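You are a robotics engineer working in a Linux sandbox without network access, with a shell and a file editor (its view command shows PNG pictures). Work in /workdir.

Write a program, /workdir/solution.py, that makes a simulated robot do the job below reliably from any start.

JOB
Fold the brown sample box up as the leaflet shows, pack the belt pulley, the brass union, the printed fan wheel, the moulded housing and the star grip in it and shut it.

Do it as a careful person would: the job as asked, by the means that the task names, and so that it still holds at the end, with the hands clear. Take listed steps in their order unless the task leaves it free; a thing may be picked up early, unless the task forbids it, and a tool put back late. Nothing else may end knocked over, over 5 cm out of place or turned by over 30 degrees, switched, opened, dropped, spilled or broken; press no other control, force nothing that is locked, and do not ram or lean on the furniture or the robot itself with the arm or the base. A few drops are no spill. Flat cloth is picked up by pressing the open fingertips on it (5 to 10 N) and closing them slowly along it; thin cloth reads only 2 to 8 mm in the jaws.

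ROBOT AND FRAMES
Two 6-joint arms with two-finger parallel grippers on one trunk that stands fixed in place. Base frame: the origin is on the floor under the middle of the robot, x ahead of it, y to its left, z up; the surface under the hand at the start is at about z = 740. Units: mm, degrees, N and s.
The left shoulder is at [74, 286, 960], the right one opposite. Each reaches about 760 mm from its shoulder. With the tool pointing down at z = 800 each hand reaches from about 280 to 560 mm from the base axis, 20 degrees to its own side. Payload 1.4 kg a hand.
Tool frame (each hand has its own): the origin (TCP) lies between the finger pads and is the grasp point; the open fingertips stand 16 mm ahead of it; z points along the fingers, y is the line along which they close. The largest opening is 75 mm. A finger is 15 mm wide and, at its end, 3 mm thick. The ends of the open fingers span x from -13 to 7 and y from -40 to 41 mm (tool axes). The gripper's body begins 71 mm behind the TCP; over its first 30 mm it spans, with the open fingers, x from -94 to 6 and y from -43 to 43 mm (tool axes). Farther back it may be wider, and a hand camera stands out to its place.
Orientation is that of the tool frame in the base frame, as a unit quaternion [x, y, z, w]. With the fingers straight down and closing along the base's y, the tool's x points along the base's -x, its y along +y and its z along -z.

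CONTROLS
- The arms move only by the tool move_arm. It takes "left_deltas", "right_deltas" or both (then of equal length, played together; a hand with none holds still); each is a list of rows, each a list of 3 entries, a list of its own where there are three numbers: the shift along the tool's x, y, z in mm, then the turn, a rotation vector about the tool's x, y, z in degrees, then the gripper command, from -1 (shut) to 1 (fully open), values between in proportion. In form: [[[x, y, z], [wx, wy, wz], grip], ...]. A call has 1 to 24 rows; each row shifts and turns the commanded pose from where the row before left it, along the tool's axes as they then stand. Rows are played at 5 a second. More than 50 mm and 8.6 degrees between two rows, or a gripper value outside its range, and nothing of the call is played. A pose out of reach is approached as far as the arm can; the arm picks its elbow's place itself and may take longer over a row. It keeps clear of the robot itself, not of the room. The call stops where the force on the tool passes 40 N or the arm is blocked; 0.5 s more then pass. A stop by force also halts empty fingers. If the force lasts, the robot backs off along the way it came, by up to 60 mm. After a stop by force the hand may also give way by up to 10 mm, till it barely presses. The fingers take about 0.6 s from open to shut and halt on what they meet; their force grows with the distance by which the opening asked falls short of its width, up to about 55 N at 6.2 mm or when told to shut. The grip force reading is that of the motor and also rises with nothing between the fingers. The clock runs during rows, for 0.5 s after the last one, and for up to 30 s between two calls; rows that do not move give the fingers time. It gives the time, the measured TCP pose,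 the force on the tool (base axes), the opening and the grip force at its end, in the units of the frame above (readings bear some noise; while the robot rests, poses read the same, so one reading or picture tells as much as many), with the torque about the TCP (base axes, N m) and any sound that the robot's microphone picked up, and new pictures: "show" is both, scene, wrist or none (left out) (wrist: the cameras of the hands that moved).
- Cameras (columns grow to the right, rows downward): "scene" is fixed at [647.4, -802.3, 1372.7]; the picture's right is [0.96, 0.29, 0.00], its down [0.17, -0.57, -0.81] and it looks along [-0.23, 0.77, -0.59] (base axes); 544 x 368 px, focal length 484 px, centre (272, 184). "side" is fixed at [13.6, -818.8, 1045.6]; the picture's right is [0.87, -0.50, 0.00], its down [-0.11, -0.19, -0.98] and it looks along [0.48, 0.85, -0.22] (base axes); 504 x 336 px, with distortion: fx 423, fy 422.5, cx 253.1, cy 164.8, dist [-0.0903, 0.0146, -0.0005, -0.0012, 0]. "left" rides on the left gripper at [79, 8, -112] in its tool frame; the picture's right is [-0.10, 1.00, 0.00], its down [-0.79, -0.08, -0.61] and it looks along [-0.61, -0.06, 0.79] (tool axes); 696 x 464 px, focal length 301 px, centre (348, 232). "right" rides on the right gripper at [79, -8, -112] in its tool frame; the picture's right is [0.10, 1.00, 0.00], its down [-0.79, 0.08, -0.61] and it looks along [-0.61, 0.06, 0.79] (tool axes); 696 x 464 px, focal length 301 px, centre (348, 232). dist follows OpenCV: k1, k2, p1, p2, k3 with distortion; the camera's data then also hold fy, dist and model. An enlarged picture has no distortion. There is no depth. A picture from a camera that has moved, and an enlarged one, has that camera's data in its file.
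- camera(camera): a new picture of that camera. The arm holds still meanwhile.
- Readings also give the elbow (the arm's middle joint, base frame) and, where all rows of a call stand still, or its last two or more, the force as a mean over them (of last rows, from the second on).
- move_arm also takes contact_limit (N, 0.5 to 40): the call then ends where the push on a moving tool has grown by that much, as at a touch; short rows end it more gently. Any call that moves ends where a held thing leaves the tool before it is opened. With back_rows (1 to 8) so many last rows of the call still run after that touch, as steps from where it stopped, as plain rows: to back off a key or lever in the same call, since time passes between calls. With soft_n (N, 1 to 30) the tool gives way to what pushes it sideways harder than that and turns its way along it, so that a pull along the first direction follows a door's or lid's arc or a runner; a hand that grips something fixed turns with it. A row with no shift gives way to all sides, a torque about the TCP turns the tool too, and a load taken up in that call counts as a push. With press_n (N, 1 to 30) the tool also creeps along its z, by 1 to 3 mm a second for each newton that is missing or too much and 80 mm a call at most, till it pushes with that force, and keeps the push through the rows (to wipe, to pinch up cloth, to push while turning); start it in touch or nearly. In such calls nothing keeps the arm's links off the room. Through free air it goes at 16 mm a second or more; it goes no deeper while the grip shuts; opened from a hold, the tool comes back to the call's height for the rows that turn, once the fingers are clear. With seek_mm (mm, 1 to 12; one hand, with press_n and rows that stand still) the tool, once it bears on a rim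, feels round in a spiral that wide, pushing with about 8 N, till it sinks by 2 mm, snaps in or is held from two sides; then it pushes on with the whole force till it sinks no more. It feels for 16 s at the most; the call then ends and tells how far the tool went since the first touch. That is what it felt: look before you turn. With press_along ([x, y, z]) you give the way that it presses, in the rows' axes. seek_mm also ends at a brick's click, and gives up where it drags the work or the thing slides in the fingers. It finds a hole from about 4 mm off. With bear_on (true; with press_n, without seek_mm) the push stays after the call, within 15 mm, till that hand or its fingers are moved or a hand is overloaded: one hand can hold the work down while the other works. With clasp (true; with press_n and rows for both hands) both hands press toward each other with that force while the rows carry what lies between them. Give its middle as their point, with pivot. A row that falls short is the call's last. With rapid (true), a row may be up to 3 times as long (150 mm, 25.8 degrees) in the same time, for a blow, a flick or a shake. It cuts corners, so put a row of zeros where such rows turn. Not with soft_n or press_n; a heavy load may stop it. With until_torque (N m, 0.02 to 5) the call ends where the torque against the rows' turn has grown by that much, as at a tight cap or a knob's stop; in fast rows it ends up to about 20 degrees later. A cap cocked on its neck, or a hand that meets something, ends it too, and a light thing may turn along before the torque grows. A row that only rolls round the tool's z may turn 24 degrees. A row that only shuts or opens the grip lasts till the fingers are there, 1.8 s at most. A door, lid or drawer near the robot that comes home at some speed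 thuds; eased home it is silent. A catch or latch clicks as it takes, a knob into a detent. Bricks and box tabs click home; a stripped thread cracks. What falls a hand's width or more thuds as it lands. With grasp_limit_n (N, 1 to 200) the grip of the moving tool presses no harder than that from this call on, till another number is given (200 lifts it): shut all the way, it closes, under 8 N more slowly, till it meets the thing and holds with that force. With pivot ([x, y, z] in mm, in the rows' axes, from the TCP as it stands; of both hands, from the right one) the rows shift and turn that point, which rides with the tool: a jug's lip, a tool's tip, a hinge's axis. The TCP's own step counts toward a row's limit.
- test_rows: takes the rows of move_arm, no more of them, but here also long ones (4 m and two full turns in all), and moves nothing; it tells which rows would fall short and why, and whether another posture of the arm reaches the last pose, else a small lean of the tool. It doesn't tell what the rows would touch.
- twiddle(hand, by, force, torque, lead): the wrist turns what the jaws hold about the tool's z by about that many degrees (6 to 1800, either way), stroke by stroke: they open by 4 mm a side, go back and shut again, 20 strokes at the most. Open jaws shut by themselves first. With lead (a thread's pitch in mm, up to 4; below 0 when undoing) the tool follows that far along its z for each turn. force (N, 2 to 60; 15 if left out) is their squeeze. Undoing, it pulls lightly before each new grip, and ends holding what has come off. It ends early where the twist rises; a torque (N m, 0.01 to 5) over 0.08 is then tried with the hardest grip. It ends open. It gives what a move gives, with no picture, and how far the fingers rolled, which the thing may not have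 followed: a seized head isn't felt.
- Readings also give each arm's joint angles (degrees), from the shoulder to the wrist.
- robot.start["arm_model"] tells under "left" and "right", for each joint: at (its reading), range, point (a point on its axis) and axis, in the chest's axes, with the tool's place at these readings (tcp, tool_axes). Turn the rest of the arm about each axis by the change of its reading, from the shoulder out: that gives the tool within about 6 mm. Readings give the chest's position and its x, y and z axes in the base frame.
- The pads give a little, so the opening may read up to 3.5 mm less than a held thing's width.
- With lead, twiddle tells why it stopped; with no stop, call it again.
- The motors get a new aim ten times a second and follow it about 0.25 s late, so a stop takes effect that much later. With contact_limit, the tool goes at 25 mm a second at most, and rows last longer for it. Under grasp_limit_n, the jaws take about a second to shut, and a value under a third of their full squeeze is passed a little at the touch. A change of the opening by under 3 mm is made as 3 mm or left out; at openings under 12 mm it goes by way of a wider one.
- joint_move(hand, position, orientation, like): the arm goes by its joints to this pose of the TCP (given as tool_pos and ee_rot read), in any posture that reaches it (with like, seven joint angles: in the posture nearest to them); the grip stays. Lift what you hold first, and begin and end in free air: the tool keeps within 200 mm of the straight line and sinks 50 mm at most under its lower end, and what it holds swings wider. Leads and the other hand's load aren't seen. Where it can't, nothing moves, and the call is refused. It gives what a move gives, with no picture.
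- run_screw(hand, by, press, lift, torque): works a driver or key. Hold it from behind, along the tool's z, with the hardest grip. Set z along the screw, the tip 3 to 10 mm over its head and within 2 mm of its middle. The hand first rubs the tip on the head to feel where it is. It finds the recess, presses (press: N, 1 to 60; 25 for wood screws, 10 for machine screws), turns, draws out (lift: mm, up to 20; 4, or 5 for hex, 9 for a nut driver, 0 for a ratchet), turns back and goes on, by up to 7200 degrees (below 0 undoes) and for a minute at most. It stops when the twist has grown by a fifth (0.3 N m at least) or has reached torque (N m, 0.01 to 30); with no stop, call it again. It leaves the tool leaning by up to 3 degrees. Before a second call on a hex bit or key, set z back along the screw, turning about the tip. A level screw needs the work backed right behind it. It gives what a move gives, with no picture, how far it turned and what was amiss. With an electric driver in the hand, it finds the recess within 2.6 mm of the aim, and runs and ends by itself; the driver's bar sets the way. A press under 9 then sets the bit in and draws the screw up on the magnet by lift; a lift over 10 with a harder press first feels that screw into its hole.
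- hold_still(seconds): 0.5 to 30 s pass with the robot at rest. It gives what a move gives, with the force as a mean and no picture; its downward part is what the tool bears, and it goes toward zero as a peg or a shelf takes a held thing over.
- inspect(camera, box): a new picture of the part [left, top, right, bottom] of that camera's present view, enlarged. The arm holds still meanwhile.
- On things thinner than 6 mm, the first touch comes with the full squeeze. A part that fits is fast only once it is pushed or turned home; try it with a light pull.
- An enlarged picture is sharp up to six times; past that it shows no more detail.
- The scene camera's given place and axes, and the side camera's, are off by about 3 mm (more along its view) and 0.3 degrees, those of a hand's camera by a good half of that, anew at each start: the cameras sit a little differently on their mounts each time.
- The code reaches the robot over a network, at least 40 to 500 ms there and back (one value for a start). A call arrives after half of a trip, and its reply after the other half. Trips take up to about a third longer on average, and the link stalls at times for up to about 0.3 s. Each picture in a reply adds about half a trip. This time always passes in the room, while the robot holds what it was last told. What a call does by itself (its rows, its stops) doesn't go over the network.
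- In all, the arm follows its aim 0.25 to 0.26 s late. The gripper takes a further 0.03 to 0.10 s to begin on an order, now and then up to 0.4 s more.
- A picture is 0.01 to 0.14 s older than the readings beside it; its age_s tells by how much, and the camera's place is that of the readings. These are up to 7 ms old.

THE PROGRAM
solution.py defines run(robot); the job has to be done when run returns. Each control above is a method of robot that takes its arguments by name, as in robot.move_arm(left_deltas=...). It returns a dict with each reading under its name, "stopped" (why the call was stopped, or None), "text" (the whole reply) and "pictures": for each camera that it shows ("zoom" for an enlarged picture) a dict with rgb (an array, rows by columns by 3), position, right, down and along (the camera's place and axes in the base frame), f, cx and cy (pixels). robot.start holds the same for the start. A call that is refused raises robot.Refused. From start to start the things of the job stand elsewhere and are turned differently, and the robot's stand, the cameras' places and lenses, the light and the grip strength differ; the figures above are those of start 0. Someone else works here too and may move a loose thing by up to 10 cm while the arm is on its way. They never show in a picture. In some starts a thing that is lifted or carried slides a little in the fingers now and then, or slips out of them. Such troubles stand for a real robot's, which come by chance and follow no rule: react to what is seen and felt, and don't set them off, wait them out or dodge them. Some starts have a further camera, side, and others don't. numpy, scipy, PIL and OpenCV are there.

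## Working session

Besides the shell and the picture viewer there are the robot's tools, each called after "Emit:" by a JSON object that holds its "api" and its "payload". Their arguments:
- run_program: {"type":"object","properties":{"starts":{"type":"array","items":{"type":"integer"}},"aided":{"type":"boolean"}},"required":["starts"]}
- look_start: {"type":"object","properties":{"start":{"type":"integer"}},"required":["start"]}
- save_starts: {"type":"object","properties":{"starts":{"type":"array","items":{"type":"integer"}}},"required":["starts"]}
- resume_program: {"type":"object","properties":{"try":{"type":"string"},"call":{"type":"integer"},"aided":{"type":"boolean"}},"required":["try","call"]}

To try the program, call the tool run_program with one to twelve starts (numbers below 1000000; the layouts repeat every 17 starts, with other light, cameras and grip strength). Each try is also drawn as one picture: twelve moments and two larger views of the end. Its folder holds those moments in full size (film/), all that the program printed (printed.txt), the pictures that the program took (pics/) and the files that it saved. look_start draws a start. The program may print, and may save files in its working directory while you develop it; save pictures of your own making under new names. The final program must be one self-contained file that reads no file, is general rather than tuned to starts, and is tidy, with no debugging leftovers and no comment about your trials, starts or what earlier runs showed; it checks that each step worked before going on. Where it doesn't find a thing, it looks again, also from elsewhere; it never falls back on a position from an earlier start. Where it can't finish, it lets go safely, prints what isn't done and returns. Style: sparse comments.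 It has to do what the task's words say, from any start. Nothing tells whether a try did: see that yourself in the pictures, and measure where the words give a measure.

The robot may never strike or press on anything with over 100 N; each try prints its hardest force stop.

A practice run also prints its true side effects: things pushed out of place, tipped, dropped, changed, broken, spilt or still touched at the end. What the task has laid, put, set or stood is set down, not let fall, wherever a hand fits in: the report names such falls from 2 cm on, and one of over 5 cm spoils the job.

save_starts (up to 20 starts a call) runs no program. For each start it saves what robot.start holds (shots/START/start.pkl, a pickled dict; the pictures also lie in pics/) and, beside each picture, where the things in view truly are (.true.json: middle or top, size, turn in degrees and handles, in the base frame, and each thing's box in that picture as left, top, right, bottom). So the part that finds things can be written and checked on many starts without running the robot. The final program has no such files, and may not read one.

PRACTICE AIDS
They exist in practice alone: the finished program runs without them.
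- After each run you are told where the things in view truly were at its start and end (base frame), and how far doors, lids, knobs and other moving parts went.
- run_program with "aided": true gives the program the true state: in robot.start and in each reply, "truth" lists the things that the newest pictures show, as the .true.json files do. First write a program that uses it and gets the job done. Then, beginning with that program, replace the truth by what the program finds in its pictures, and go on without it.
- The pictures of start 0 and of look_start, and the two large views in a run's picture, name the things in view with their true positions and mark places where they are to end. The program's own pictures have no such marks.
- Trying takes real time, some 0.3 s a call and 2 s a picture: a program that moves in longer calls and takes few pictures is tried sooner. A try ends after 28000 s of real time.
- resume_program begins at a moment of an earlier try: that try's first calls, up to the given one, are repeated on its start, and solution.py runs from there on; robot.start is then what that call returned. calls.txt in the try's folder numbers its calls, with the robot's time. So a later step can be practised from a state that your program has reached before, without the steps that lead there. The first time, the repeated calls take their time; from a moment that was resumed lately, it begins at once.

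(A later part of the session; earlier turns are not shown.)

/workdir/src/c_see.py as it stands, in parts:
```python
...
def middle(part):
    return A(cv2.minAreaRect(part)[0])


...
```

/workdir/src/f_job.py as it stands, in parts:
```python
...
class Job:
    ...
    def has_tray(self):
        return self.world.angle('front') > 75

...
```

Emit:
{"api": "resume_program", "payload": {"try": "074_start1708", "call": 16, "aided": true}}

```text
start 1708: the program ran to its end; ended at 125 s after 32 calls; force stops 0; side effects: none; picture: runs/076_start1708/film.png
truly, at the start (base frame, mm): brown sample box middle [392.0, -5.0, 741.0], turned -97.0 degrees; belt pulley middle [305.0, 289.0, 748.0], turned -92.0 degrees; brown sample box inside top [394.0, -6.0, 743.0], turned -97.0 degrees; brass union middle [390.0, 301.0, 749.0], turned -5.0 degrees; printed fan wheel middle [242.0, -178.0, 749.0], turned -111.0 degrees; moulded housing middle [408.0, -207.0, 748.0], turned 101.0 degrees; star grip middle [349.0, -298.0, 749.0], turned -94.0 degrees; brown sample box left front ear middle [313.0, 120.0, 741.0], turned to -0.0 degrees (shut 90.0, open 0.0); brown sample box right side middle [378.0, -119.0, 741.0], turned to 0.0 degrees (shut 90.0, open 0.0); brown sample box left side middle [407.0, 108.0, 741.0], turned to 0.0 degrees (shut 90.0, open 0.0); brown sample box front wall middle [301.0, 6.0, 741.0], turned to -0.0 degrees (shut 90.0, open 0.0); brown sample box wall top middle [276.0, 9.0, 741.0], turned to -0.0 degrees (shut 90.0, open 0.0); brown sample box right back ear middle [468.0, -130.0, 741.0], turned to 0.0 degrees (shut 90.0, open 0.0); brown sample box inner wall middle [250.0, 13.0, 741.0], turned to 0.0 degrees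 (shut 90.0, open 0.0); brown sample box right front ear middle [284.0, -107.0, 741.0], turned to -0.0 degrees (shut 90.0, open 0.0); brown sample box left back ear middle [497.0, 96.0, 741.0], turned to 0.0 degrees (shut 90.0, open 0.0)
truly, at the end (base frame, mm): brown sample box middle [413.0, 1.0, 742.0], turned -92.0 degrees; belt pulley middle [305.0, 289.0, 748.0], turned -92.0 degrees; brown sample box inside top [415.0, 1.0, 743.0], turned -92.0 degrees; brass union middle [390.0, 301.0, 749.0], turned -5.0 degrees; printed fan wheel middle [327.0, -224.0, 749.0], turned -107.0 degrees; moulded housing middle [408.0, -207.0, 748.0], turned 101.0 degrees; star grip middle [349.0, -298.0, 749.0], turned -94.0 degrees; brown sample box left side middle [417.0, 115.0, 741.0], turned to -0.0 degrees (shut 90.0, open 0.0); brown sample box right side middle [410.0, -113.0, 741.0], turned to -0.0 degrees (shut 90.0, open 0.0); brown sample box right back ear middle [501.0, -116.0, 742.0], turned to 0.1 degrees (shut 90.0, open 0.0); brown sample box left back ear middle [508.0, 112.0, 742.0], turned to 0.1 degrees (shut 90.0, open 0.0); brown sample box left front ear middle [322.0, 117.0, 742.0], turned to 0.1 degrees (shut 90.0, open 0.0); brown sample box back wall middle [505.0, -2.0, 742.0], turned to 0.0 degrees (shut 90.0, open 0.0); brown sample box right front ear middle [316.0, -111.0, 742.0], turned to 0.1 degrees (shut 90.0, open 0.0); brown sample box right lid wing middle [591.0, -108.0, 742.0], turned to 0.0 degrees (shut 90.0, open 0.0); brown sample box front wall middle [322.0, 3.0, 742.0], turned to 0.0 degrees (shut 90.0, open 0.0)
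truly, parts that move: brown sample box left front ear turns from 90 (shut) to 0 (open) degrees: -0 at the start, -0 to 0.1 on the way, 0.1 at the end; brown sample box right side turns from 90 (shut) to 0 (open) degrees: 0 at the start, 0 to 0 on the way, -0 at the end; brown sample box left side turns from 90 (shut) to 0 (open) degrees: 0 at the start, 0 to 0 on the way, -0 at the end; brown sample box front wall turns from 90 (shut) to 0 (open) degrees: -0 at the start, -0 to -0 on the way, 0 at the end; brown sample box wall top turns from 90 (shut) to 0 (open) degrees: -0 at the start, -0 to -0 on the way, -0 at the end; brown sample box right back ear turns from 90 (shut) to 0 (open) degrees: 0 at the start, 0 to 0.1 on the way, 0.1 at the end; brown sample box inner wall turns from 90 (shut) to 0 (open) degrees: 0 at the start, 0 to 0 on the way, 0 at the end; brown sample box right front ear turns from 90 (shut) to 0 (open) degrees: -0 at the start, -0 to 0.1 on the way, 0.1 at the end
```

```bash
cd /workdir && dev/lg 1 | cut -c1-150 | grep -v "CLASH.*box" | tail -40
```

```text
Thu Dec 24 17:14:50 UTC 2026
== runs/076_start1708
# calibrate 0 45
6 calibrated | dB 12 3 0 0 |
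# clear 6 62
parts l 379 300, 397 -211,
parts l 294 289, 380 300, 337 -298, 397 -210,
parts l 293 288, 184 -117, 337 -298,
parts r 397 -209,
parts r 336 -299, 397 -209, 382 303,
parts r 184 -118, 338 -300, 293 289, 380 301,
parts r 182 -118, 334 -296,
CLASH 15 beam right -4
CLASH 15 table right 10
17 took 182 -118 59 | -183 -133 5 | F -0 -1 -1 w 36 | dB 12 4 0 0 |
CLASH 18 table right 10
19 put | -37 -226 5 | F 2 1 -4 w 36 | dB 12 4 0 0 |
CLASH 19 table right 10
parts r 397 -209,
parts r 336 -300, 313 -227, 397 -209, 381 302,
parts r 336 -299, 313 -228, 292 288, 379 301,
# straighten 24 107
32 straight 401 -1 740 0 0 -2 | dB 12 3 -0 0 |
```

```bash
cd /workdir && cat > tmp/h_skip.py <<'E'

def _skip(j):
    orig=Job.can_take
    Job.can_take=lambda s,k,p: orig(s,k,p) and (s.has_tray() or middle(p)[0]>220)
HOOKS['clear']=_skip
E
dev/b ZOOM=False add=tmp/h_skip.py
```

```text
(no output)
```

Emit:
{"api": "resume_program", "payload": {"try": "074_start1708", "call": 16, "aided": true}}

```text
start 1708: the program ran to its end; ended at 808 s after 248 calls; force stops 0; side effects: none; picture: runs/077_start1708/film.png
truly, at the start (base frame, mm): brown sample box middle [392.0, -5.0, 741.0], turned -97.0 degrees; belt pulley middle [305.0, 289.0, 748.0], turned -92.0 degrees; brown sample box inside top [394.0, -6.0, 743.0], turned -97.0 degrees; brass union middle [390.0, 301.0, 749.0], turned -5.0 degrees; printed fan wheel middle [242.0, -178.0, 749.0], turned -111.0 degrees; moulded housing middle [408.0, -207.0, 748.0], turned 101.0 degrees; star grip middle [349.0, -298.0, 749.0], turned -94.0 degrees; brown sample box left front ear middle [313.0, 120.0, 741.0], turned to -0.0 degrees (shut 90.0, open 0.0); brown sample box right side middle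 [378.0, -119.0, 741.0], turned to 0.0 degrees (shut 90.0, open 0.0); brown sample box left side middle [407.0, 108.0, 741.0], turned to 0.0 degrees (shut 90.0, open 0.0); brown sample box front wall middle [301.0, 6.0, 741.0], turned to -0.0 degrees (shut 90.0, open 0.0); brown sample box wall top middle [276.0, 9.0, 741.0], turned to -0.0 degrees (shut 90.0, open 0.0); brown sample box right back ear middle [468.0, -130.0, 741.0], turned to 0.0 degrees (shut 90.0, open 0.0); brown sample box inner wall middle [250.0, 13.0, 741.0], turned to 0.0 degrees (shut 90.0, open 0.0); brown sample box right front ear middle [284.0, -107.0, 741.0], turned to -0.0 degrees (shut 90.0, open 0.0); brown sample box left back ear middle [497.0, 96.0, 741.0], turned to 0.0 degrees (shut 90.0, open 0.0)
truly, at the end (base frame, mm): brown sample box middle [354.0, 1.0, 741.0], turned -91.0 degrees; belt pulley middle [330.0, 52.0, 751.0], turned 120.0 degrees; brown sample box inside top [356.0, 1.0, 743.0], turned -91.0 degrees; brass union middle [382.0, 24.0, 752.0], turned -92.0 degrees; moulded housing middle [329.0, -1.0, 751.0], turned -90.0 degrees; star grip middle [328.0, -45.0, 752.0], turned 71.0 degrees; brown sample box left lid wing middle [360.0, 84.0, 770.0], turned to 103.0 degrees (shut 90.0, open 0.0); brown sample box right lid wing middle [357.0, -84.0, 770.0], turned to 98.7 degrees (shut 90.0, open 0.0); brown sample box left side middle [356.0, 92.0, 764.0], turned to 90.7 degrees (shut 90.0, open 0.0); brown sample box right side middle [353.0, -90.0, 764.0], turned to 91.3 degrees (shut 90.0, open 0.0); brown sample box right back ear middle [419.0, -66.0, 763.0], turned to 89.4 degrees (shut 90.0, open 0.0); brown sample box left back ear middle [421.0,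 65.0, 764.0], turned to 89.4 degrees (shut 90.0, open 0.0); brown sample box lid middle [361.0, 0.0, 786.0], turned to 92.9 degrees (shut 90.0, open 0.0); brown sample box left front ear middle [289.0, 64.0, 764.0], turned to 89.6 degrees (shut 90.0, open 0.0); brown sample box right front ear middle [287.0, -61.0, 763.0], turned to 89.6 degrees (shut 90.0, open 0.0); brown sample box back wall middle [424.0, -1.0, 764.0], turned to 87.2 degrees (shut 90.0, open 0.0)
truly, parts that move: brown sample box left front ear turns from 90 (shut) to 0 (open) degrees: -0 at the start, -1.9 to 119.1 on the way, 89.6 at the end; brown sample box right side turns from 90 (shut) to 0 (open) degrees: 0 at the start, 0 to 135.2 on the way, 91.3 at the end; brown sample box left side turns from 90 (shut) to 0 (open) degrees: 0 at the start, -0.1 to 135.3 on the way, 90.7 at the end; brown sample box front wall turns from 90 (shut) to 0 (open) degrees: -0 at the start, -0.1 to 90.7 on the way, 89.4 at the end; brown sample box wall top turns from 90 (shut) to 0 (open) degrees: -0 at the start, -0 to 96.2 on the way, 82.8 at the end; brown sample box right back ear turns from 90 (shut) to 0 (open) degrees: 0 at the start, -1.8 to 169.2 on the way, 89.4 at the end; brown sample box inner wall turns from 90 (shut) to 0 (open) degrees: 0 at the start, 0 to 108.6 on the way, 96.3 at the end; brown sample box right front ear turns from 90 (shut) to 0 (open) degrees: -0 at the start, -1.8 to 112.5 on the way, 89.6 at the end
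```

```bash
cd /workdir && dev/lg 1 | cut -c1-150 | grep -v "CLASH.*box" | sed -n '/^# pack/,$p' | grep -v "^     " | head -70; grep -c FAILED runs/077*/log.txt
```

```text
# pack 166 548
parts l 293 286, 379 298, 336 -300, 395 -213,
parts l 294 288,
171 took 294 288 58 | -33 291 0 | F 1 0 -1 w 36 | dB 13 2 1 0 |
175 put | -27 52 3 | F 0 -0 -2 w 36 | dB 13 2 1 0 |
parts l 382 297, 338 -304, 398 -216,
parts l 381 298,
180 took 381 298 52 | 55 299 0 | F -2 -1 -1 w 33 | dB 10 4 1 0 |
183 put | 26 26 3 | F 0 -1 -2 w 33 | dB 10 4 1 0 |
parts l 338 -304, 399 -217,
parts r 181 -120, 335 -300, 396 -211,
parts r 182 -119, 334 -299,
CLASH 192 beam right -4
CLASH 192 table right 10
194 took 182 -119 59 | -221 -108 5 | F -2 -0 -1 w 36 | dB 11 3 1 0 |
CLASH 195 table right 10
196 put | -82 -224 6 | F 3 -1 -3 w 36 | dB 11 3 1 0 |
CLASH 196 table right 10
parts r 336 -302, 325 -229, 396 -211,
parts r 325 -228, 397 -212, 335 -301,
201 took 335 -301 51 | -76 -297 5 | F -1 -0 -0 w 34 | dB 11 3 1 0 |
205 put | -26 -50 8 | F -1 -1 -3 w 34 | dB 11 3 1 0 |
parts r 324 -229, 395 -211,
parts r 324 -226,
210 took 324 -226 55 | -84 -224 4 | F 1 1 -2 w 35 | dB 11 3 1 0 |
214 put | 25 -25 6 | F 3 2 -1 w 35 | dB 12 3 1 0 |
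parts r 396 -211,
parts r 395 -213,
219 took 395 -213 50 | -12 -213 4 | F -1 0 -1 w 27 | dB 12 3 1 0 |
223 put | -26 -1 6 | F 1 0 -2 w 27 | dB 12 3 1 0 |
225 seen  | dB 10 2 1 0 |
# shut 225 732
232 nudged | 156 74 84 | F 2 -1 -1 w 0 | dB 14 5 1 0 | 112.8 100.0 26.7 -1.1 64.6
  look 234 right [125  14] [0.5 0.8 0.1]
234 looked | 89 102 102 | F 2 -1 -0 w 74 | dB 12 3 1 0 | 103.6 99.2 28.0
236 astride | -32 89 47 | F 3 1 -15 w 0 | dB 12 2 1 0 | (28.0) -1.1 64.6 (103.6) 99.2
237 upright | -32 88 47 | F 1 -1 -15 w 0 | dB 11 2 -0 0 | (28.0) 22.7 64.6 103.4 99.1
238 l64 -3 -3 -0 | -32 87 47 | F 2 -1 -15 w 0 | dB 11 2 -0 0 | (28.0) 64.6 64.4 103.4 (99.1)
240 push 0.4 -55 47 64 18 47 80 | -19 51 74 | F 3 2 -3 w 75 | dB 11 2 -0 0 | (28.0) 62.4 92.2 103.4 (99.1)
241 down -59 49 46 14 50 63 | -23 54 56 | F -1 2 -9 w 75 | dB 11 2 -0 0 | (28.0) 78.7 99.1 103.3 (99.1)
242 forth -59 49 47 14 50 62 | -23 53 56 | F -4 -0 -2 w 75 | dB 11 2 -0 0 | (28.0) 79.2 98.6 103.3 (99.1)
243 off -85 49 60 -10 49 58 | -47 53 61 | F -4 -3 -1 w 75 | dB 10 2 -0 0 | (28.0) 84.1 94.7 105.9 (99.1)
244 up | -52 56 85 | F -2 0 0 w 75 | dB 10 2 -0 0 | (28.0) 85.9 91.0 103.8 (99.1)
246 pressed | -56 -4 50 | F -1 -1 -11 w 26 | dB 10 2 -0 0 | (28.0) 93.0 86.6 (103.8) 98.7
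248 seen 86 93 | dB 12 4 0 0 | (28.0) 92.9
0
```

```bash
cd /workdir && cp -r src tmp/src_bak6 && dev/b ZOOM=False && cat dev/sum | head -30
```

```text
#!/bin/bash
# dev/sum RUN : one line per notable event
cd /workdir; date; for d in runs/$1*; do echo "== ${d##*/} $(grep '^#' $d/log.txt | tail -1) | $(tail -1 $d/log.txt | cut -c1-70)"; grep -E "FAILED|STOP|SHORT|LIMIT|refold|slipped|recovered|Traceback|Error|CLASH.*(hands|table)|resync" $d/log.txt | cut -c1-${2:-130} | head -${3:-12}; done
```

Emit:
{"api": "run_program", "payload": {"starts": [1724,1741,1717,1734,1720,1721,1722,1730,1733,1725,1758,1739], "aided": true}}

```text
start 1724: the program ran to its end; ended at 725 s after 246 calls; force stops 0; side effects: none; picture: runs/078_start1724/film.png
truly, at the start (base frame, mm): brown sample box middle [347.0, -33.0, 741.0], turned -110.0 degrees; belt pulley middle [299.0, 173.0, 748.0], turned -94.0 degrees; brown sample box inside top [348.0, -34.0, 743.0], turned -110.0 degrees; brass union middle [406.0, 222.0, 749.0], turned 9.0 degrees; printed fan wheel middle [250.0, -296.0, 749.0], turned -75.0 degrees; moulded housing middle [396.0, -290.0, 748.0], turned 62.0 degrees; star grip middle [314.0, -336.0, 749.0], turned -97.0 degrees; brown sample box right back ear middle [394.0, -172.0, 741.0], turned to 0.0 degrees (shut 90.0, open 0.0); brown sample box right side middle [308.0, -141.0, 741.0], turned to 0.0 degrees (shut 90.0, open 0.0); brown sample box wall top middle [236.0, 6.0, 741.0], turned to -0.0 degrees (shut 90.0, open 0.0); brown sample box front wall middle [260.0, -2.0, 741.0], turned to -0.0 degrees (shut 90.0, open 0.0); brown sample box right lid wing middle [482.0, -193.0, 741.0], turned to 0.0 degrees (shut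 90.0, open 0.0); brown sample box inner wall middle [212.0, 15.0, 741.0], turned to 0.0 degrees (shut 90.0, open 0.0); brown sample box left front ear middle [296.0, 106.0, 741.0], turned to -0.0 degrees (shut 90.0, open 0.0); brown sample box right front ear middle [219.0, -109.0, 741.0], turned to -0.0 degrees (shut 90.0, open 0.0); brown sample box back wall middle [433.0, -65.0, 741.0], turned to -0.0 degrees (shut 90.0, open 0.0)
truly, at the end (base frame, mm): brown sample box middle [339.0, 9.0, 741.0], turned -88.0 degrees; belt pulley middle [314.0, 58.0, 751.0], turned 141.0 degrees; brown sample box inside top [340.0, 9.0, 743.0], turned -88.0 degrees; brass union middle [367.0, 38.0, 752.0], turned -147.0 degrees; printed fan wheel middle [316.0, -41.0, 752.0], turned 77.0 degrees; moulded housing middle [315.0, 7.0, 751.0], turned 92.0 degrees; star grip middle [366.0, -15.0, 752.0], turned 74.0 degrees; brown sample box right lid wing middle [346.0, -76.0, 769.0], turned to 98.0 degrees (shut 90.0, open 0.0); brown sample box left lid wing middle [340.0, 92.0, 770.0], turned to 102.9 degrees (shut 90.0, open 0.0); brown sample box right side middle [342.0, -82.0, 764.0], turned to 90.5 degrees (shut 90.0, open 0.0); brown sample box left side middle [335.0, 100.0, 764.0], turned to 91.6 degrees (shut 90.0, open 0.0); brown sample box right back ear middle [407.0, -54.0, 764.0], turned to 89.4 degrees (shut 90.0, open 0.0); brown sample box left back ear middle [402.0, 77.0, 763.0], turned to 89.5 degrees (shut 90.0, open 0.0); brown sample box lid middle [346.0, 9.0, 786.0], turned to 93.1 degrees (shut 90.0, open 0.0); brown sample box right front ear middle [275.0, -56.0, 764.0], turned to 89.6 degrees (shut 90.0, open 0.0); brown sample box left front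 ear middle [270.0, 69.0, 763.0], turned to 89.6 degrees (shut 90.0, open 0.0)
truly, parts that move: brown sample box right back ear turns from 90 (shut) to 0 (open) degrees: 0 at the start, -2.3 to 170.9 on the way, 89.4 at the end; brown sample box right side turns from 90 (shut) to 0 (open) degrees: 0 at the start, -0.1 to 135.5 on the way, 90.5 at the end; brown sample box wall top turns from 90 (shut) to 0 (open) degrees: -0 at the start, -0 to 97.4 on the way, 85.9 at the end; brown sample box front wall turns from 90 (shut) to 0 (open) degrees: -0 at the start, -0.1 to 90.7 on the way, 89.4 at the end; brown sample box right lid wing turns from 90 (shut) to 0 (open) degrees: 0 at the start, 0 to 172 on the way, 98 at the end; brown sample box inner wall turns from 90 (shut) to 0 (open) degrees: 0 at the start, 0 to 109.1 on the way, 93.2 at the end; brown sample box left front ear turns from 90 (shut) to 0 (open) degrees: -0 at the start, -3.2 to 118.8 on the way, 89.6 at the end; brown sample box right front ear turns from 90 (shut) to 0 (open) degrees: -0 at the start, -2.3 to 113.5 on the way, 89.6 at the end

start 1741: the program ran to its end; ended at 743 s after 238 calls; force stops 0; side effects: none; picture: runs/078_start1741/film.png
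truly, at the start (base frame, mm): brown sample box middle [347.0, -33.0, 741.0], turned -110.0 degrees; belt pulley middle [299.0, 173.0, 748.0], turned -94.0 degrees; brown sample box inside top [348.0, -34.0, 743.0], turned -110.0 degrees; brass union middle [406.0, 222.0, 749.0], turned 9.0 degrees; printed fan wheel middle [250.0, -296.0, 749.0], turned -75.0 degrees; moulded housing middle [396.0, -290.0, 748.0], turned 62.0 degrees; star grip middle [314.0, -336.0, 749.0], turned -97.0 degrees; brown sample box wall top middle [236.0, 6.0, 741.0], turned to -0.0 degrees (shut 90.0, open 0.0); brown sample box front wall middle [260.0, -2.0, 741.0], turned to -0.0 degrees (shut 90.0, open 0.0); brown sample box inner wall middle [212.0, 15.0, 741.0], turned to 0.0 degrees (shut 90.0, open 0.0); brown sample box right back ear middle [394.0, -172.0, 741.0], turned to 0.0 degrees (shut 90.0, open 0.0); brown sample box left front ear middle [296.0, 106.0, 741.0], turned to -0.0 degrees (shut 90.0, open 0.0); brown sample box right side middle [308.0, -141.0, 741.0], turned to 0.0 degrees (shut 90.0, open 0.0); brown sample box right lid wing middle [482.0, -193.0, 741.0], turned to 0.0 degrees (shut 90.0, open 0.0); brown sample box left side middle [385.0, 74.0, 741.0], turned to 0.0 degrees (shut 90.0, open 0.0); brown sample box right front ear middle [219.0, -109.0, 741.0], turned to -0.0 degrees (shut 90.0, open 0.0)
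truly, at the end (base frame, mm): brown sample box middle [338.0, 1.0, 741.0], turned -87.0 degrees; belt pulley middle [312.0, 46.0, 751.0], turned 159.0 degrees; brown sample box inside top [340.0, 1.0, 743.0], turned -87.0 degrees; brass union middle [369.0, 26.0, 752.0], turned -28.0 degrees; printed fan wheel middle [318.0, -53.0, 752.0], turned -33.0 degrees; moulded housing middle [312.0, -4.0, 751.0], turned 92.0 degrees; star grip middle [368.0, -26.0, 752.0], turned 40.0 degrees; brown sample box left lid wing middle [338.0, 84.0, 770.0], turned to 103.0 degrees (shut 90.0, open 0.0); brown sample box left side middle [333.0, 91.0, 764.0], turned to 91.6 degrees (shut 90.0, open 0.0); brown sample box right lid wing middle [347.0, -83.0, 769.0], turned to 99.3 degrees (shut 90.0, open 0.0); brown sample box right side middle [343.0, -90.0, 764.0], turned to 90.5 degrees (shut 90.0, open 0.0); brown sample box left back ear middle [400.0, 70.0, 763.0], turned to 89.5 degrees (shut 90.0, open 0.0); brown sample box right back ear middle [408.0, -61.0, 764.0], turned to 89.4 degrees (shut 90.0, open 0.0); brown sample box lid middle [345.0, 1.0, 786.0], turned to 93.1 degrees (shut 90.0, open 0.0); brown sample box left front ear middle [269.0, 59.0, 763.0], turned to 89.6 degrees (shut 90.0, open 0.0); brown sample box back wall middle [408.0, 5.0, 764.0], turned to 87.3 degrees (shut 90.0, open 0.0)
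truly, parts that move: brown sample box wall top turns from 90 (shut) to 0 (open) degrees: -0 at the start, -0 to 96.8 on the way, 85.7 at the end; brown sample box front wall turns from 90 (shut) to 0 (open) degrees: -0 at the start, -0.1 to 90.7 on the way, 89.4 at the end; brown sample box inner wall turns from 90 (shut) to 0 (open) degrees: 0 at the start, 0 to 107.3 on the way, 93.3 at the end; brown sample box right back ear turns from 90 (shut) to 0 (open) degrees: 0 at the start, -1 to 171.3 on the way, 89.4 at the end; brown sample box left front ear turns from 90 (shut) to 0 (open) degrees: -0 at the start, -3.8 to 118 on the way, 89.6 at the end; brown sample box right side turns from 90 (shut) to 0 (open) degrees: 0 at the start, -0.1 to 134.7 on the way, 90.5 at the end; brown sample box right lid wing turns from 90 (shut) to 0 (open) degrees: 0 at the start, -3.2 to 172 on the way, 99.3 at the end; brown sample box left side turns from 90 (shut) to 0 (open) degrees: 0 at the start, -0.1 to 136.4 on the way, 91.6 at the end

start 1717: the program ran to its end; ended at 785 s after 254 calls; force stops 0; side effects: none; picture: runs/078_start1717/film.png
truly, at the start (base frame, mm): brown sample box middle [437.0, -69.0, 741.0], turned -60.0 degrees; belt pulley middle [407.0, 176.0, 748.0], turned -90.0 degrees; brown sample box inside top [439.0, -69.0, 743.0], turned -60.0 degrees; brass union middle [494.0, 211.0, 749.0], turned 12.0 degrees; printed fan wheel middle [370.0, -285.0, 749.0], turned -102.0 degrees; moulded housing middle [478.0, -262.0, 748.0], turned 70.0 degrees; star grip middle [419.0, -346.0, 749.0], turned -110.0 degrees; brown sample box inner wall middle [313.0, -140.0, 741.0], turned to 0.0 degrees (shut 90.0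, open 0.0); brown sample box right front ear middle [412.0, -215.0, 741.0], turned to -0.0 degrees (shut 90.0, open 0.0); brown sample box wall top middle [335.0, -128.0, 741.0], turned to -0.0 degrees (shut 90.0, open 0.0); brown sample box front wall middle [357.0, -115.0, 741.0], turned to -0.0 degrees (shut 90.0, open 0.0); brown sample box right side middle [494.0, -169.0, 741.0], turned to 0.0 degrees (shut 90.0, open 0.0); brown sample box left front ear middle [299.0, -17.0, 741.0], turned to -0.0 degrees (shut 90.0, open 0.0); brown sample box left side middle [380.0, 30.0, 741.0], turned to 0.0 degrees (shut 90.0, open 0.0); brown sample box right back ear middle [573.0, -123.0, 741.0], turned to 0.0 degrees (shut 90.0, open 0.0); brown sample box back wall middle [517.0, -24.0, 741.0], turned to -0.0 degrees (shut 90.0, open 0.0)
truly, at the end (base frame, mm): brown sample box middle [346.0, -4.0, 741.0], turned -92.0 degrees; belt pulley middle [326.0, 53.0, 751.0], turned 155.0 degrees; brown sample box inside top [348.0, -4.0, 743.0], turned -92.0 degrees; brass union middle [376.0, 19.0, 752.0], turned -31.0 degrees; printed fan wheel middle [321.0, -60.0, 752.0], turned 73.0 degrees; moulded housing middle [374.0, -36.0, 751.0], turned -92.0 degrees; star grip middle [325.0, -7.0, 752.0], turned 34.0 degrees; brown sample box left lid wing middle [353.0, 79.0, 768.0], turned to 103.2 degrees (shut 90.0, open 0.0); brown sample box right lid wing middle [348.0, -89.0, 768.0], turned to 98.3 degrees (shut 90.0, open 0.0); brown sample box left side middle [349.0, 87.0, 764.0], turned to 90.2 degrees (shut 90.0, open 0.0); brown sample box right side middle [343.0, -96.0, 764.0], turned to 90.4 degrees (shut 90.0, open 0.0); brown sample box right back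 ear middle [410.0, -72.0, 764.0], turned to 89.4 degrees (shut 90.0, open 0.0); brown sample box left back ear middle [414.0, 60.0, 764.0], turned to 89.4 degrees (shut 90.0, open 0.0); brown sample box lid middle [353.0, -5.0, 784.0], turned to 94.5 degrees (shut 90.0, open 0.0); brown sample box left front ear middle [282.0, 60.0, 764.0], turned to 89.6 degrees (shut 90.0, open 0.0); brown sample box right front ear middle [278.0, -65.0, 764.0], turned to 89.6 degrees (shut 90.0, open 0.0)
truly, parts that move: brown sample box inner wall turns from 90 (shut) to 0 (open) degrees: 0 at the start, 0 to 109.9 on the way, 93.4 at the end; brown sample box right front ear turns from 90 (shut) to 0 (open) degrees: -0 at the start, -1.7 to 112.7 on the way, 89.6 at the end; brown sample box wall top turns from 90 (shut) to 0 (open) degrees: -0 at the start, -0 to 96.1 on the way, 85.7 at the end; brown sample box front wall turns from 90 (shut) to 0 (open) degrees: -0 at the start, -0.1 to 90.7 on the way, 89.4 at the end; brown sample box right side turns from 90 (shut) to 0 (open) degrees: 0 at the start, -0.1 to 135.2 on the way, 90.4 at the end; brown sample box left front ear turns from 90 (shut) to 0 (open) degrees: -0 at the start, -0.6 to 122.9 on the way, 89.6 at the end; brown sample box left side turns from 90 (shut) to 0 (open) degrees: 0 at the start, -0.1 to 134.5 on the way, 90.2 at the end; brown sample box right back ear turns from 90 (shut) to 0 (open) degrees: 0 at the start, -1.7 to 172 on the way, 89.4 at the end

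start 1734: the program ran to its end; ended at 765 s after 251 calls; force stops 0; side effects: none; picture: runs/078_start1734/film.png
truly, at the start (base frame, mm): brown sample box middle [437.0, -69.0, 741.0], turned -60.0 degrees; belt pulley middle [407.0, 176.0, 748.0], turned -90.0 degrees; brown sample box inside top [439.0, -69.0, 743.0], turned -60.0 degrees; brass union middle [494.0, 211.0, 749.0], turned 12.0 degrees; printed fan wheel middle [370.0, -285.0, 749.0], turned -102.0 degrees; moulded housing middle [478.0, -262.0, 748.0], turned 70.0 degrees; star grip middle [419.0, -346.0, 749.0], turned -110.0 degrees; brown sample box left front ear middle [299.0, -17.0, 741.0], turned to -0.0 degrees (shut 90.0, open 0.0); brown sample box inner wall middle [313.0, -140.0, 741.0], turned to 0.0 degrees (shut 90.0, open 0.0); brown sample box wall top middle [335.0, -128.0, 741.0], turned to -0.0 degrees (shut 90.0, open 0.0); brown sample box right front ear middle [412.0, -215.0, 741.0], turned to -0.0 degrees (shut 90.0, open 0.0); brown sample box front wall middle [357.0, -115.0, 741.0], turned to -0.0 degrees (shut 90.0, open 0.0); brown sample box left side middle [380.0, 30.0, 741.0], turned to 0.0 degrees (shut 90.0, open 0.0); brown sample box right side middle [494.0, -169.0, 741.0], turned to 0.0 degrees (shut 90.0, open 0.0); brown sample box left back ear middle [460.0, 75.0, 741.0], turned to 0.0 degrees (shut 90.0, open 0.0); brown sample box right back ear middle [573.0, -123.0, 741.0], turned to 0.0 degrees (shut 90.0, open 0.0)
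truly, at the end (base frame, mm): brown sample box middle [353.0, 2.0, 741.0], turned -88.0 degrees; belt pulley middle [327.0, 53.0, 751.0], turned 147.0 degrees; brown sample box inside top [355.0, 2.0, 743.0], turned -88.0 degrees; brass union middle [378.0, 35.0, 752.0], turned -86.0 degrees; printed fan wheel middle [332.0, -54.0, 752.0], turned 19.0 degrees; moulded housing middle [384.0, -27.0, 751.0], turned -89.0 degrees; star grip middle [330.0, -4.0, 752.0], turned 72.0 degrees; brown sample box right lid wing middle [360.0, -82.0, 770.0], turned to 98.1 degrees (shut 90.0, open 0.0); brown sample box left lid wing middle [354.0, 85.0, 770.0], turned to 102.8 degrees (shut 90.0, open 0.0); brown sample box right side middle [356.0, -89.0, 764.0], turned to 90.5 degrees (shut 90.0, open 0.0); brown sample box left side middle [350.0, 93.0, 764.0], turned to 91.3 degrees (shut 90.0, open 0.0); brown sample box right back ear middle [421.0, -61.0, 764.0], turned to 89.4 degrees (shut 90.0, open 0.0); brown sample box left back ear middle [417.0, 70.0, 763.0], turned to 89.4 degrees (shut 90.0, open 0.0); brown sample box lid middle [360.0, 2.0, 786.0], turned to 92.9 degrees (shut 90.0, open 0.0); brown sample box right front ear middle [289.0, -63.0, 764.0], turned to 89.6 degrees (shut 90.0, open 0.0); brown sample box left front ear middle [285.0, 62.0, 763.0], turned to 89.6 degrees (shut 90.0, open 0.0)
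truly, parts that move: brown sample box left front ear turns from 90 (shut) to 0 (open) degrees: -0 at the start, -1.8 to 117.5 on the way, 89.6 at the end; brown sample box inner wall turns from 90 (shut) to 0 (open) degrees: 0 at the start, 0 to 108.8 on the way, 94.7 at the end; brown sample box wall top turns from 90 (shut) to 0 (open) degrees: -0 at the start, -0 to 93 on the way, 84.4 at the end; brown sample box right front ear turns from 90 (shut) to 0 (open) degrees: -0 at the start, -3.3 to 113.7 on the way, 89.6 at the end; brown sample box front wall turns from 90 (shut) to 0 (open) degrees: -0 at the start, -0.1 to 90.7 on the way, 89.4 at the end; brown sample box left side turns from 90 (shut) to 0 (open) degrees: 0 at the start, -0.1 to 135.2 on the way, 91.3 at the end; brown sample box right side turns from 90 (shut) to 0 (open) degrees: 0 at the start, -0.1 to 136.1 on the way, 90.5 at the end; brown sample box left back ear turns from 90 (shut) to 0 (open) degrees: 0 at the start, -1.7 to 170.7 on the way, 89.4 at the end

start 1720: the program ran to its end; ended at 881 s after 310 calls; force stops 0; side effects: none; picture: runs/078_start1720/film.png
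truly, at the start (base frame, mm): brown sample box middle [409.0, 54.0, 741.0], turned -108.0 degrees; belt pulley middle [294.0, 273.0, 748.0], turned -103.0 degrees; brown sample box inside top [411.0, 53.0, 743.0], turned -108.0 degrees; brass union middle [395.0, 282.0, 749.0], turned 0.0 degrees; printed fan wheel middle [253.0, -198.0, 749.0], turned -80.0 degrees; moulded housing middle [362.0, -197.0, 748.0], turned 54.0 degrees; star grip middle [304.0, -349.0, 749.0], turned -100.0 degrees; brown sample box wall top middle [297.0, 89.0, 741.0], turned to -0.0 degrees (shut 90.0, open 0.0); brown sample box front wall middle [322.0, 81.0, 741.0], turned to -0.0 degrees (shut 90.0, open 0.0); brown sample box inner wall middle [273.0, 97.0, 741.0], turned to 0.0 degrees (shut 90.0, open 0.0); brown sample box left front ear middle [354.0, 191.0, 741.0], turned to -0.0 degrees (shut 90.0, open 0.0); brown sample box right front ear middle [285.0, -26.0, 741.0], turned to -0.0 degrees (shut 90.0, open 0.0); brown sample box left side middle [444.0, 163.0, 741.0], turned to 0.0 degrees (shut 90.0, open 0.0); brown sample box right side middle [375.0, -55.0, 741.0], turned to 0.0 degrees (shut 90.0, open 0.0); brown sample box back wall middle [497.0, 26.0, 741.0], turned to -0.0 degrees (shut 90.0, open 0.0); brown sample box left back ear middle [531.0, 135.0, 741.0], turned to 0.0 degrees (shut 90.0, open 0.0)
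truly, at the end (base frame, mm): brown sample box middle [347.0, -3.0, 741.0], turned -90.0 degrees; brown sample box inside top [349.0, -3.0, 743.0], turned -90.0 degrees; brass union middle [371.0, 20.0, 752.0], turned -90.0 degrees; moulded housing middle [322.0, -3.0, 751.0], turned 90.0 degrees; star grip middle [321.0, -51.0, 752.0], turned 72.0 degrees; brown sample box right lid wing middle [352.0, -88.0, 769.0], turned to 98.0 degrees (shut 90.0, open 0.0); brown sample box left lid wing middle [351.0, 80.0, 770.0], turned to 103.2 degrees (shut 90.0, open 0.0); brown sample box right side middle [348.0, -94.0, 764.0], turned to 90.5 degrees (shut 90.0, open 0.0); brown sample box left side middle [347.0, 89.0, 764.0], turned to 90.1 degrees (shut 90.0, open 0.0); brown sample box right back ear middle [414.0, -68.0, 764.0], turned to 89.4 degrees (shut 90.0, open 0.0); brown sample box left back ear middle [413.0, 64.0, 764.0], turned to 89.4 degrees (shut 90.0, open 0.0); brown sample box lid middle [354.0, -3.0, 786.0], turned to 93.1 degrees (shut 90.0, open 0.0); brown sample box right front ear middle [282.0, -66.0, 764.0], turned to 89.6 degrees (shut 90.0, open 0.0); brown sample box left front ear middle [281.0, 59.0, 764.0], turned to 89.6 degrees (shut 90.0, open 0.0); brown sample box back wall middle [417.0, -2.0, 764.0], turned to 87.3 degrees (shut 90.0, open 0.0); brown sample box wall top middle [281.0, -3.0, 787.0], turned to 82.6 degrees (shut 90.0, open 0.0)
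truly, parts that move: brown sample box wall top turns from 90 (shut) to 0 (open) degrees: -0 at the start, -0.1 to 96.2 on the way, 82.6 at the end; brown sample box front wall turns from 90 (shut) to 0 (open) degrees: -0 at the start, -0.1 to 90.7 on the way, 89.4 at the end; brown sample box inner wall turns from 90 (shut) to 0 (open) degrees: 0 at the start, 0 to 107.6 on the way, 96.4 at the end; brown sample box left front ear turns from 90 (shut) to 0 (open) degrees: -0 at the start, -2.7 to 119.1 on the way, 89.6 at the end; brown sample box right front ear turns from 90 (shut) to 0 (open) degrees: -0 at the start, -3.1 to 113.2 on the way, 89.6 at the end; brown sample box left side turns from 90 (shut) to 0 (open) degrees: 0 at the start, -0.1 to 135.9 on the way, 90.1 at the end; brown sample box right side turns from 90 (shut) to 0 (open) degrees: 0 at the start, 0 to 136 on the way, 90.5 at the end; brown sample box back wall turns from 90 (shut) to 0 (open) degrees: -0 at the start, -0.7 to 87.3 on the way, 87.3 at the end

start 1721: the program ran to its end; ended at 745 s after 256 calls; force stops 0; side effects: return box flap is still touched; picture: runs/078_start1721/film.png
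truly, at the start (base frame, mm): brown sample box middle [415.0, -12.0, 741.0], turned -87.0 degrees; belt pulley middle [312.0, 252.0, 748.0], turned -93.0 degrees; brown sample box inside top [417.0, -12.0, 743.0], turned -87.0 degrees; brass union middle [420.0, 229.0, 749.0], turned -16.0 degrees; printed fan wheel middle [243.0, -194.0, 749.0], turned -96.0 degrees; moulded housing middle [393.0, -239.0, 748.0], turned 61.0 degrees; star grip middle [308.0, -313.0, 749.0], turned -71.0 degrees; brown sample box left front ear middle [314.0, 96.0, 741.0], turned to -0.0 degrees (shut 90.0, open 0.0); brown sample box left side middle [408.0, 102.0, 741.0], turned to 0.0 degrees (shut 90.0, open 0.0); brown sample box front wall middle [324.0, -18.0, 741.0], turned to -0.0 degrees (shut 90.0, open 0.0); brown sample box wall top middle [298.0, -20.0, 741.0], turned to -0.0 degrees (shut 90.0, open 0.0); brown sample box inner wall middle [272.0, -21.0, 741.0], turned to 0.0 degrees (shut 90.0, open 0.0); brown sample box right front ear middle [328.0, -132.0, 741.0], turned to -0.0 degrees (shut 90.0, open 0.0); brown sample box left back ear middle [499.0, 107.0, 741.0], turned to 0.0 degrees (shut 90.0, open 0.0); brown sample box right side middle [422.0, -126.0, 741.0], turned to 0.0 degrees (shut 90.0, open 0.0); brown sample box back wall middle [507.0, -7.0, 741.0], turned to -0.0 degrees (shut 90.0, open 0.0)
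truly, at the end (base frame, mm): brown sample box middle [252.0, -16.0, 741.0], turned -108.0 degrees; belt pulley middle [246.0, 47.0, 751.0], turned 147.0 degrees; brown sample box inside top [254.0, -16.0, 743.0], turned -108.0 degrees; brass union middle [287.0, 6.0, 752.0], turned -108.0 degrees; printed fan wheel middle [272.0, -47.0, 752.0], turned 57.0 degrees; moulded housing middle [229.0, -4.0, 751.0], turned 72.0 degrees; star grip middle [214.0, -52.0, 752.0], turned 89.0 degrees; brown sample box lid middle [392.0, -60.0, 818.0], turned to 7.6 degrees (shut 90.0, open 0.0); brown sample box left lid wing middle [407.0, 22.0, 831.0], turned to 103.3 degrees (shut 90.0, open 0.0); brown sample box right side middle [224.0, -103.0, 764.0], turned to 90.9 degrees (shut 90.0, open 0.0); brown sample box right front ear middle [170.0, -55.0, 764.0], turned to 89.6 degrees (shut 90.0, open 0.0); brown sample box lid flap middle [426.0, -71.0, 882.0], turned to 65.2 degrees (shut 90.0, open 0.0); brown sample box back wall middle [334.0, -42.0, 756.0], turned to 40.2 degrees (shut 90.0, open 0.0); brown sample box left back ear middle [335.0, 27.0, 764.0], turned to 90.0 degrees (shut 90.0, open 0.0); brown sample box wall top middle [189.0, 4.0, 787.0], turned to 83.4 degrees (shut 90.0, open 0.0); brown sample box right lid wing middle [356.0, -138.0, 831.0], turned to 99.5 degrees (shut 90.0, open 0.0)
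truly, parts that move: brown sample box left front ear turns from 90 (shut) to 0 (open) degrees: -0 at the start, -2.9 to 116.1 on the way, 89.6 at the end; brown sample box left side turns from 90 (shut) to 0 (open) degrees: 0 at the start, -0.1 to 135.9 on the way, 90.7 at the end; brown sample box front wall turns from 90 (shut) to 0 (open) degrees: -0 at the start, -0.1 to 90.7 on the way, 89.4 at the end; brown sample box wall top turns from 90 (shut) to 0 (open) degrees: -0 at the start, -0 to 94.1 on the way, 83.4 at the end; brown sample box inner wall turns from 90 (shut) to 0 (open) degrees: 0 at the start, 0 to 107.8 on the way, 95.6 at the end; brown sample box right front ear turns from 90 (shut) to 0 (open) degrees: -0 at the start, -3 to 113 on the way, 89.6 at the end; brown sample box left back ear turns from 90 (shut) to 0 (open) degrees: 0 at the start, -2.9 to 171.6 on the way, 90 at the end; brown sample box right side turns from 90 (shut) to 0 (open) degrees: 0 at the start, -0.1 to 135.9 on the way, 90.9 at the end

start 1722: the program ran to its end; ended at 859 s after 283 calls; force stops 0; side effects: none; picture: runs/078_start1722/film.png
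truly, at the start (base frame, mm): brown sample box middle [279.0, 120.0, 741.0], turned -80.0 degrees; belt pulley middle [248.0, 306.0, 748.0], turned -101.0 degrees; brown sample box inside top [280.0, 120.0, 743.0], turned -80.0 degrees; brass union middle [384.0, 323.0, 749.0], turned 8.0 degrees; printed fan wheel middle [255.0, -187.0, 749.0], turned -70.0 degrees; moulded housing middle [353.0, -193.0, 748.0], turned 71.0 degrees; star grip middle [307.0, -301.0, 749.0], turned -94.0 degrees; brown sample box back wall middle [369.0, 136.0, 741.0], turned to -0.0 degrees (shut 90.0, open 0.0); brown sample box left back ear middle [349.0, 248.0, 741.0], turned to 0.0 degrees (shut 90.0, open 0.0); brown sample box left side middle [259.0, 232.0, 741.0], turned to 0.0 degrees (shut 90.0, open 0.0); brown sample box lid middle [454.0, 150.0, 741.0], turned to -0.0 degrees (shut 90.0, open 0.0); brown sample box left lid wing middle [439.0, 253.0, 741.0], turned to 0.0 degrees (shut 90.0, open 0.0); brown sample box right back ear middle [388.0, 23.0, 741.0], turned to 0.0 degrees (shut 90.0, open 0.0); brown sample box front wall middle [188.0, 104.0, 741.0], turned to -0.0 degrees (shut 90.0, open 0.0); brown sample box lid flap middle [535.0, 165.0, 741.0], turned to 0.0 degrees (shut 90.0, open 0.0); brown sample box right lid wing middle [475.0, 49.0, 741.0], turned to 0.0 degrees (shut 90.0, open 0.0)
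truly, at the end (base frame, mm): brown sample box middle [361.0, 5.0, 741.0], turned -89.0 degrees; belt pulley middle [385.0, 28.0, 751.0], turned 92.0 degrees; brown sample box inside top [363.0, 5.0, 743.0], turned -89.0 degrees; brass union middle [335.0, 54.0, 752.0], turned -89.0 degrees; printed fan wheel middle [337.0, 4.0, 752.0], turned 69.0 degrees; moulded housing middle [389.0, -23.0, 751.0], turned 91.0 degrees; star grip middle [338.0, -47.0, 752.0], turned 72.0 degrees; brown sample box right lid wing middle [366.0, -80.0, 769.0], turned to 97.8 degrees (shut 90.0, open 0.0); brown sample box left lid wing middle [364.0, 88.0, 770.0], turned to 103.2 degrees (shut 90.0, open 0.0); brown sample box left side middle [360.0, 96.0, 764.0], turned to 90.4 degrees (shut 90.0, open 0.0); brown sample box right side middle [362.0, -86.0, 764.0], turned to 90.7 degrees (shut 90.0, open 0.0); brown sample box right back ear middle [428.0, -60.0, 764.0], turned to 89.4 degrees (shut 90.0, open 0.0); brown sample box left back ear middle [426.0, 71.0, 764.0], turned to 89.4 degrees (shut 90.0, open 0.0); brown sample box lid middle [368.0, 5.0, 786.0], turned to 93.0 degrees (shut 90.0, open 0.0); brown sample box left front ear middle [294.0, 67.0, 764.0], turned to 89.6 degrees (shut 90.0, open 0.0); brown sample box right front ear middle [296.0, -59.0, 764.0], turned to 89.6 degrees (shut 90.0, open 0.0)
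truly, parts that move: brown sample box back wall turns from 90 (shut) to 0 (open) degrees: -0 at the start, -1.7 to 38.7 on the way, 27.8 at the end; brown sample box left back ear turns from 90 (shut) to 0 (open) degrees: 0 at the start, -2.6 to 171.7 on the way, 89.4 at the end; brown sample box left side turns from 90 (shut) to 0 (open) degrees: 0 at the start, -0.1 to 135.8 on the way, 90.4 at the end; brown sample box lid turns from 90 (shut) to 0 (open) degrees: -0 at the start, -1.5 to 93 on the way, 93 at the end; brown sample box left lid wing turns from 90 (shut) to 0 (open) degrees: 0 at the start, 0 to 172 on the way, 103.2 at the end; brown sample box right back ear turns from 90 (shut) to 0 (open) degrees: 0 at the start, -1 to 172 on the way, 89.4 at the end; brown sample box front wall turns from 90 (shut) to 0 (open) degrees: -0 at the start, -0.1 to 90.7 on the way, 89.4 at the end; brown sample box lid flap turns from 90 (shut) to 0 (open) degrees: 0 at the start, -0.4 to 127.5 on the way, 86.5 at the end

start 1730: the program ran to its end; ended at 720 s after 232 calls; force stops 0; side effects: none; picture: runs/078_start1730/film.png
truly, at the start (base frame, mm): brown sample box middle [404.0, -59.0, 741.0], turned -89.0 degrees; belt pulley middle [320.0, 217.0, 748.0], turned -58.0 degrees; brown sample box inside top [406.0, -59.0, 743.0], turned -89.0 degrees; brass union middle [452.0, 261.0, 749.0], turned -21.0 degrees; printed fan wheel middle [285.0, -249.0, 749.0], turned -98.0 degrees; moulded housing middle [430.0, -262.0, 748.0], turned 105.0 degrees; star grip middle [356.0, -331.0, 749.0], turned -88.0 degrees; brown sample box left front ear middle [307.0, 53.0, 741.0], turned to -0.0 degrees (shut 90.0, open 0.0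); brown sample box inner wall middle [261.0, -62.0, 741.0], turned to 0.0 degrees (shut 90.0, open 0.0); brown sample box wall top middle [286.0, -62.0, 741.0], turned to -0.0 degrees (shut 90.0, open 0.0); brown sample box front wall middle [312.0, -61.0, 741.0], turned to -0.0 degrees (shut 90.0, open 0.0); brown sample box left side middle [401.0, 55.0, 741.0], turned to 0.0 degrees (shut 90.0, open 0.0); brown sample box right front ear middle [313.0, -175.0, 741.0], turned to -0.0 degrees (shut 90.0, open 0.0); brown sample box right side middle [407.0, -173.0, 741.0], turned to 0.0 degrees (shut 90.0, open 0.0); brown sample box left back ear middle [492.0, 58.0, 741.0], turned to 0.0 degrees (shut 90.0, open 0.0); brown sample box right back ear middle [498.0, -170.0, 741.0], turned to 0.0 degrees (shut 90.0, open 0.0)
truly, at the end (base frame, mm): brown sample box middle [342.0, -2.0, 741.0], turned -87.0 degrees; belt pulley middle [313.0, 45.0, 751.0], turned -173.0 degrees; brown sample box inside top [343.0, -2.0, 743.0], turned -87.0 degrees; brass union middle [365.0, 25.0, 752.0], turned 153.0 degrees; printed fan wheel middle [321.0, -58.0, 752.0], turned 77.0 degrees; moulded housing middle [319.0, -8.0, 751.0], turned -88.0 degrees; star grip middle [372.0, -27.0, 752.0], turned 60.0 degrees; brown sample box left lid wing middle [342.0, 82.0, 770.0], turned to 103.0 degrees (shut 90.0, open 0.0); brown sample box right lid wing middle [350.0, -86.0, 770.0], turned to 97.6 degrees (shut 90.0, open 0.0); brown sample box left side middle [337.0, 90.0, 764.0], turned to 90.4 degrees (shut 90.0, open 0.0); brown sample box right side middle [346.0, -93.0, 764.0], turned to 89.5 degrees (shut 90.0, open 0.0); brown sample box right back ear middle [411.0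, -64.0, 764.0], turned to 89.4 degrees (shut 90.0, open 0.0); brown sample box left back ear middle [404.0, 68.0, 764.0], turned to 89.4 degrees (shut 90.0, open 0.0); brown sample box lid middle [349.0, -1.0, 786.0], turned to 93.0 degrees (shut 90.0, open 0.0); brown sample box left front ear middle [272.0, 58.0, 764.0], turned to 89.6 degrees (shut 90.0, open 0.0); brown sample box right front ear middle [279.0, -68.0, 764.0], turned to 89.6 degrees (shut 90.0, open 0.0)
truly, parts that move: brown sample box left front ear turns from 90 (shut) to 0 (open) degrees: -0 at the start, -1.5 to 119.1 on the way, 89.6 at the end; brown sample box inner wall turns from 90 (shut) to 0 (open) degrees: 0 at the start, 0 to 108.8 on the way, 92.3 at the end; brown sample box wall top turns from 90 (shut) to 0 (open) degrees: -0 at the start, -0 to 97.3 on the way, 86.8 at the end; brown sample box front wall turns from 90 (shut) to 0 (open) degrees: -0 at the start, -0.1 to 90.7 on the way, 89.4 at the end; brown sample box left side turns from 90 (shut) to 0 (open) degrees: 0 at the start, -0.1 to 135.1 on the way, 90.4 at the end; brown sample box right front ear turns from 90 (shut) to 0 (open) degrees: -0 at the start, -2.7 to 113.2 on the way, 89.6 at the end; brown sample box right side turns from 90 (shut) to 0 (open) degrees: 0 at the start, -0.1 to 135.8 on the way, 89.5 at the end; brown sample box left back ear turns from 90 (shut) to 0 (open) degrees: 0 at the start, -1.5 to 172 on the way, 89.4 at the end

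start 1733: the program ran to its end; ended at 755 s after 248 calls; force stops 0; side effects: none; picture: runs/078_start1733/film.png
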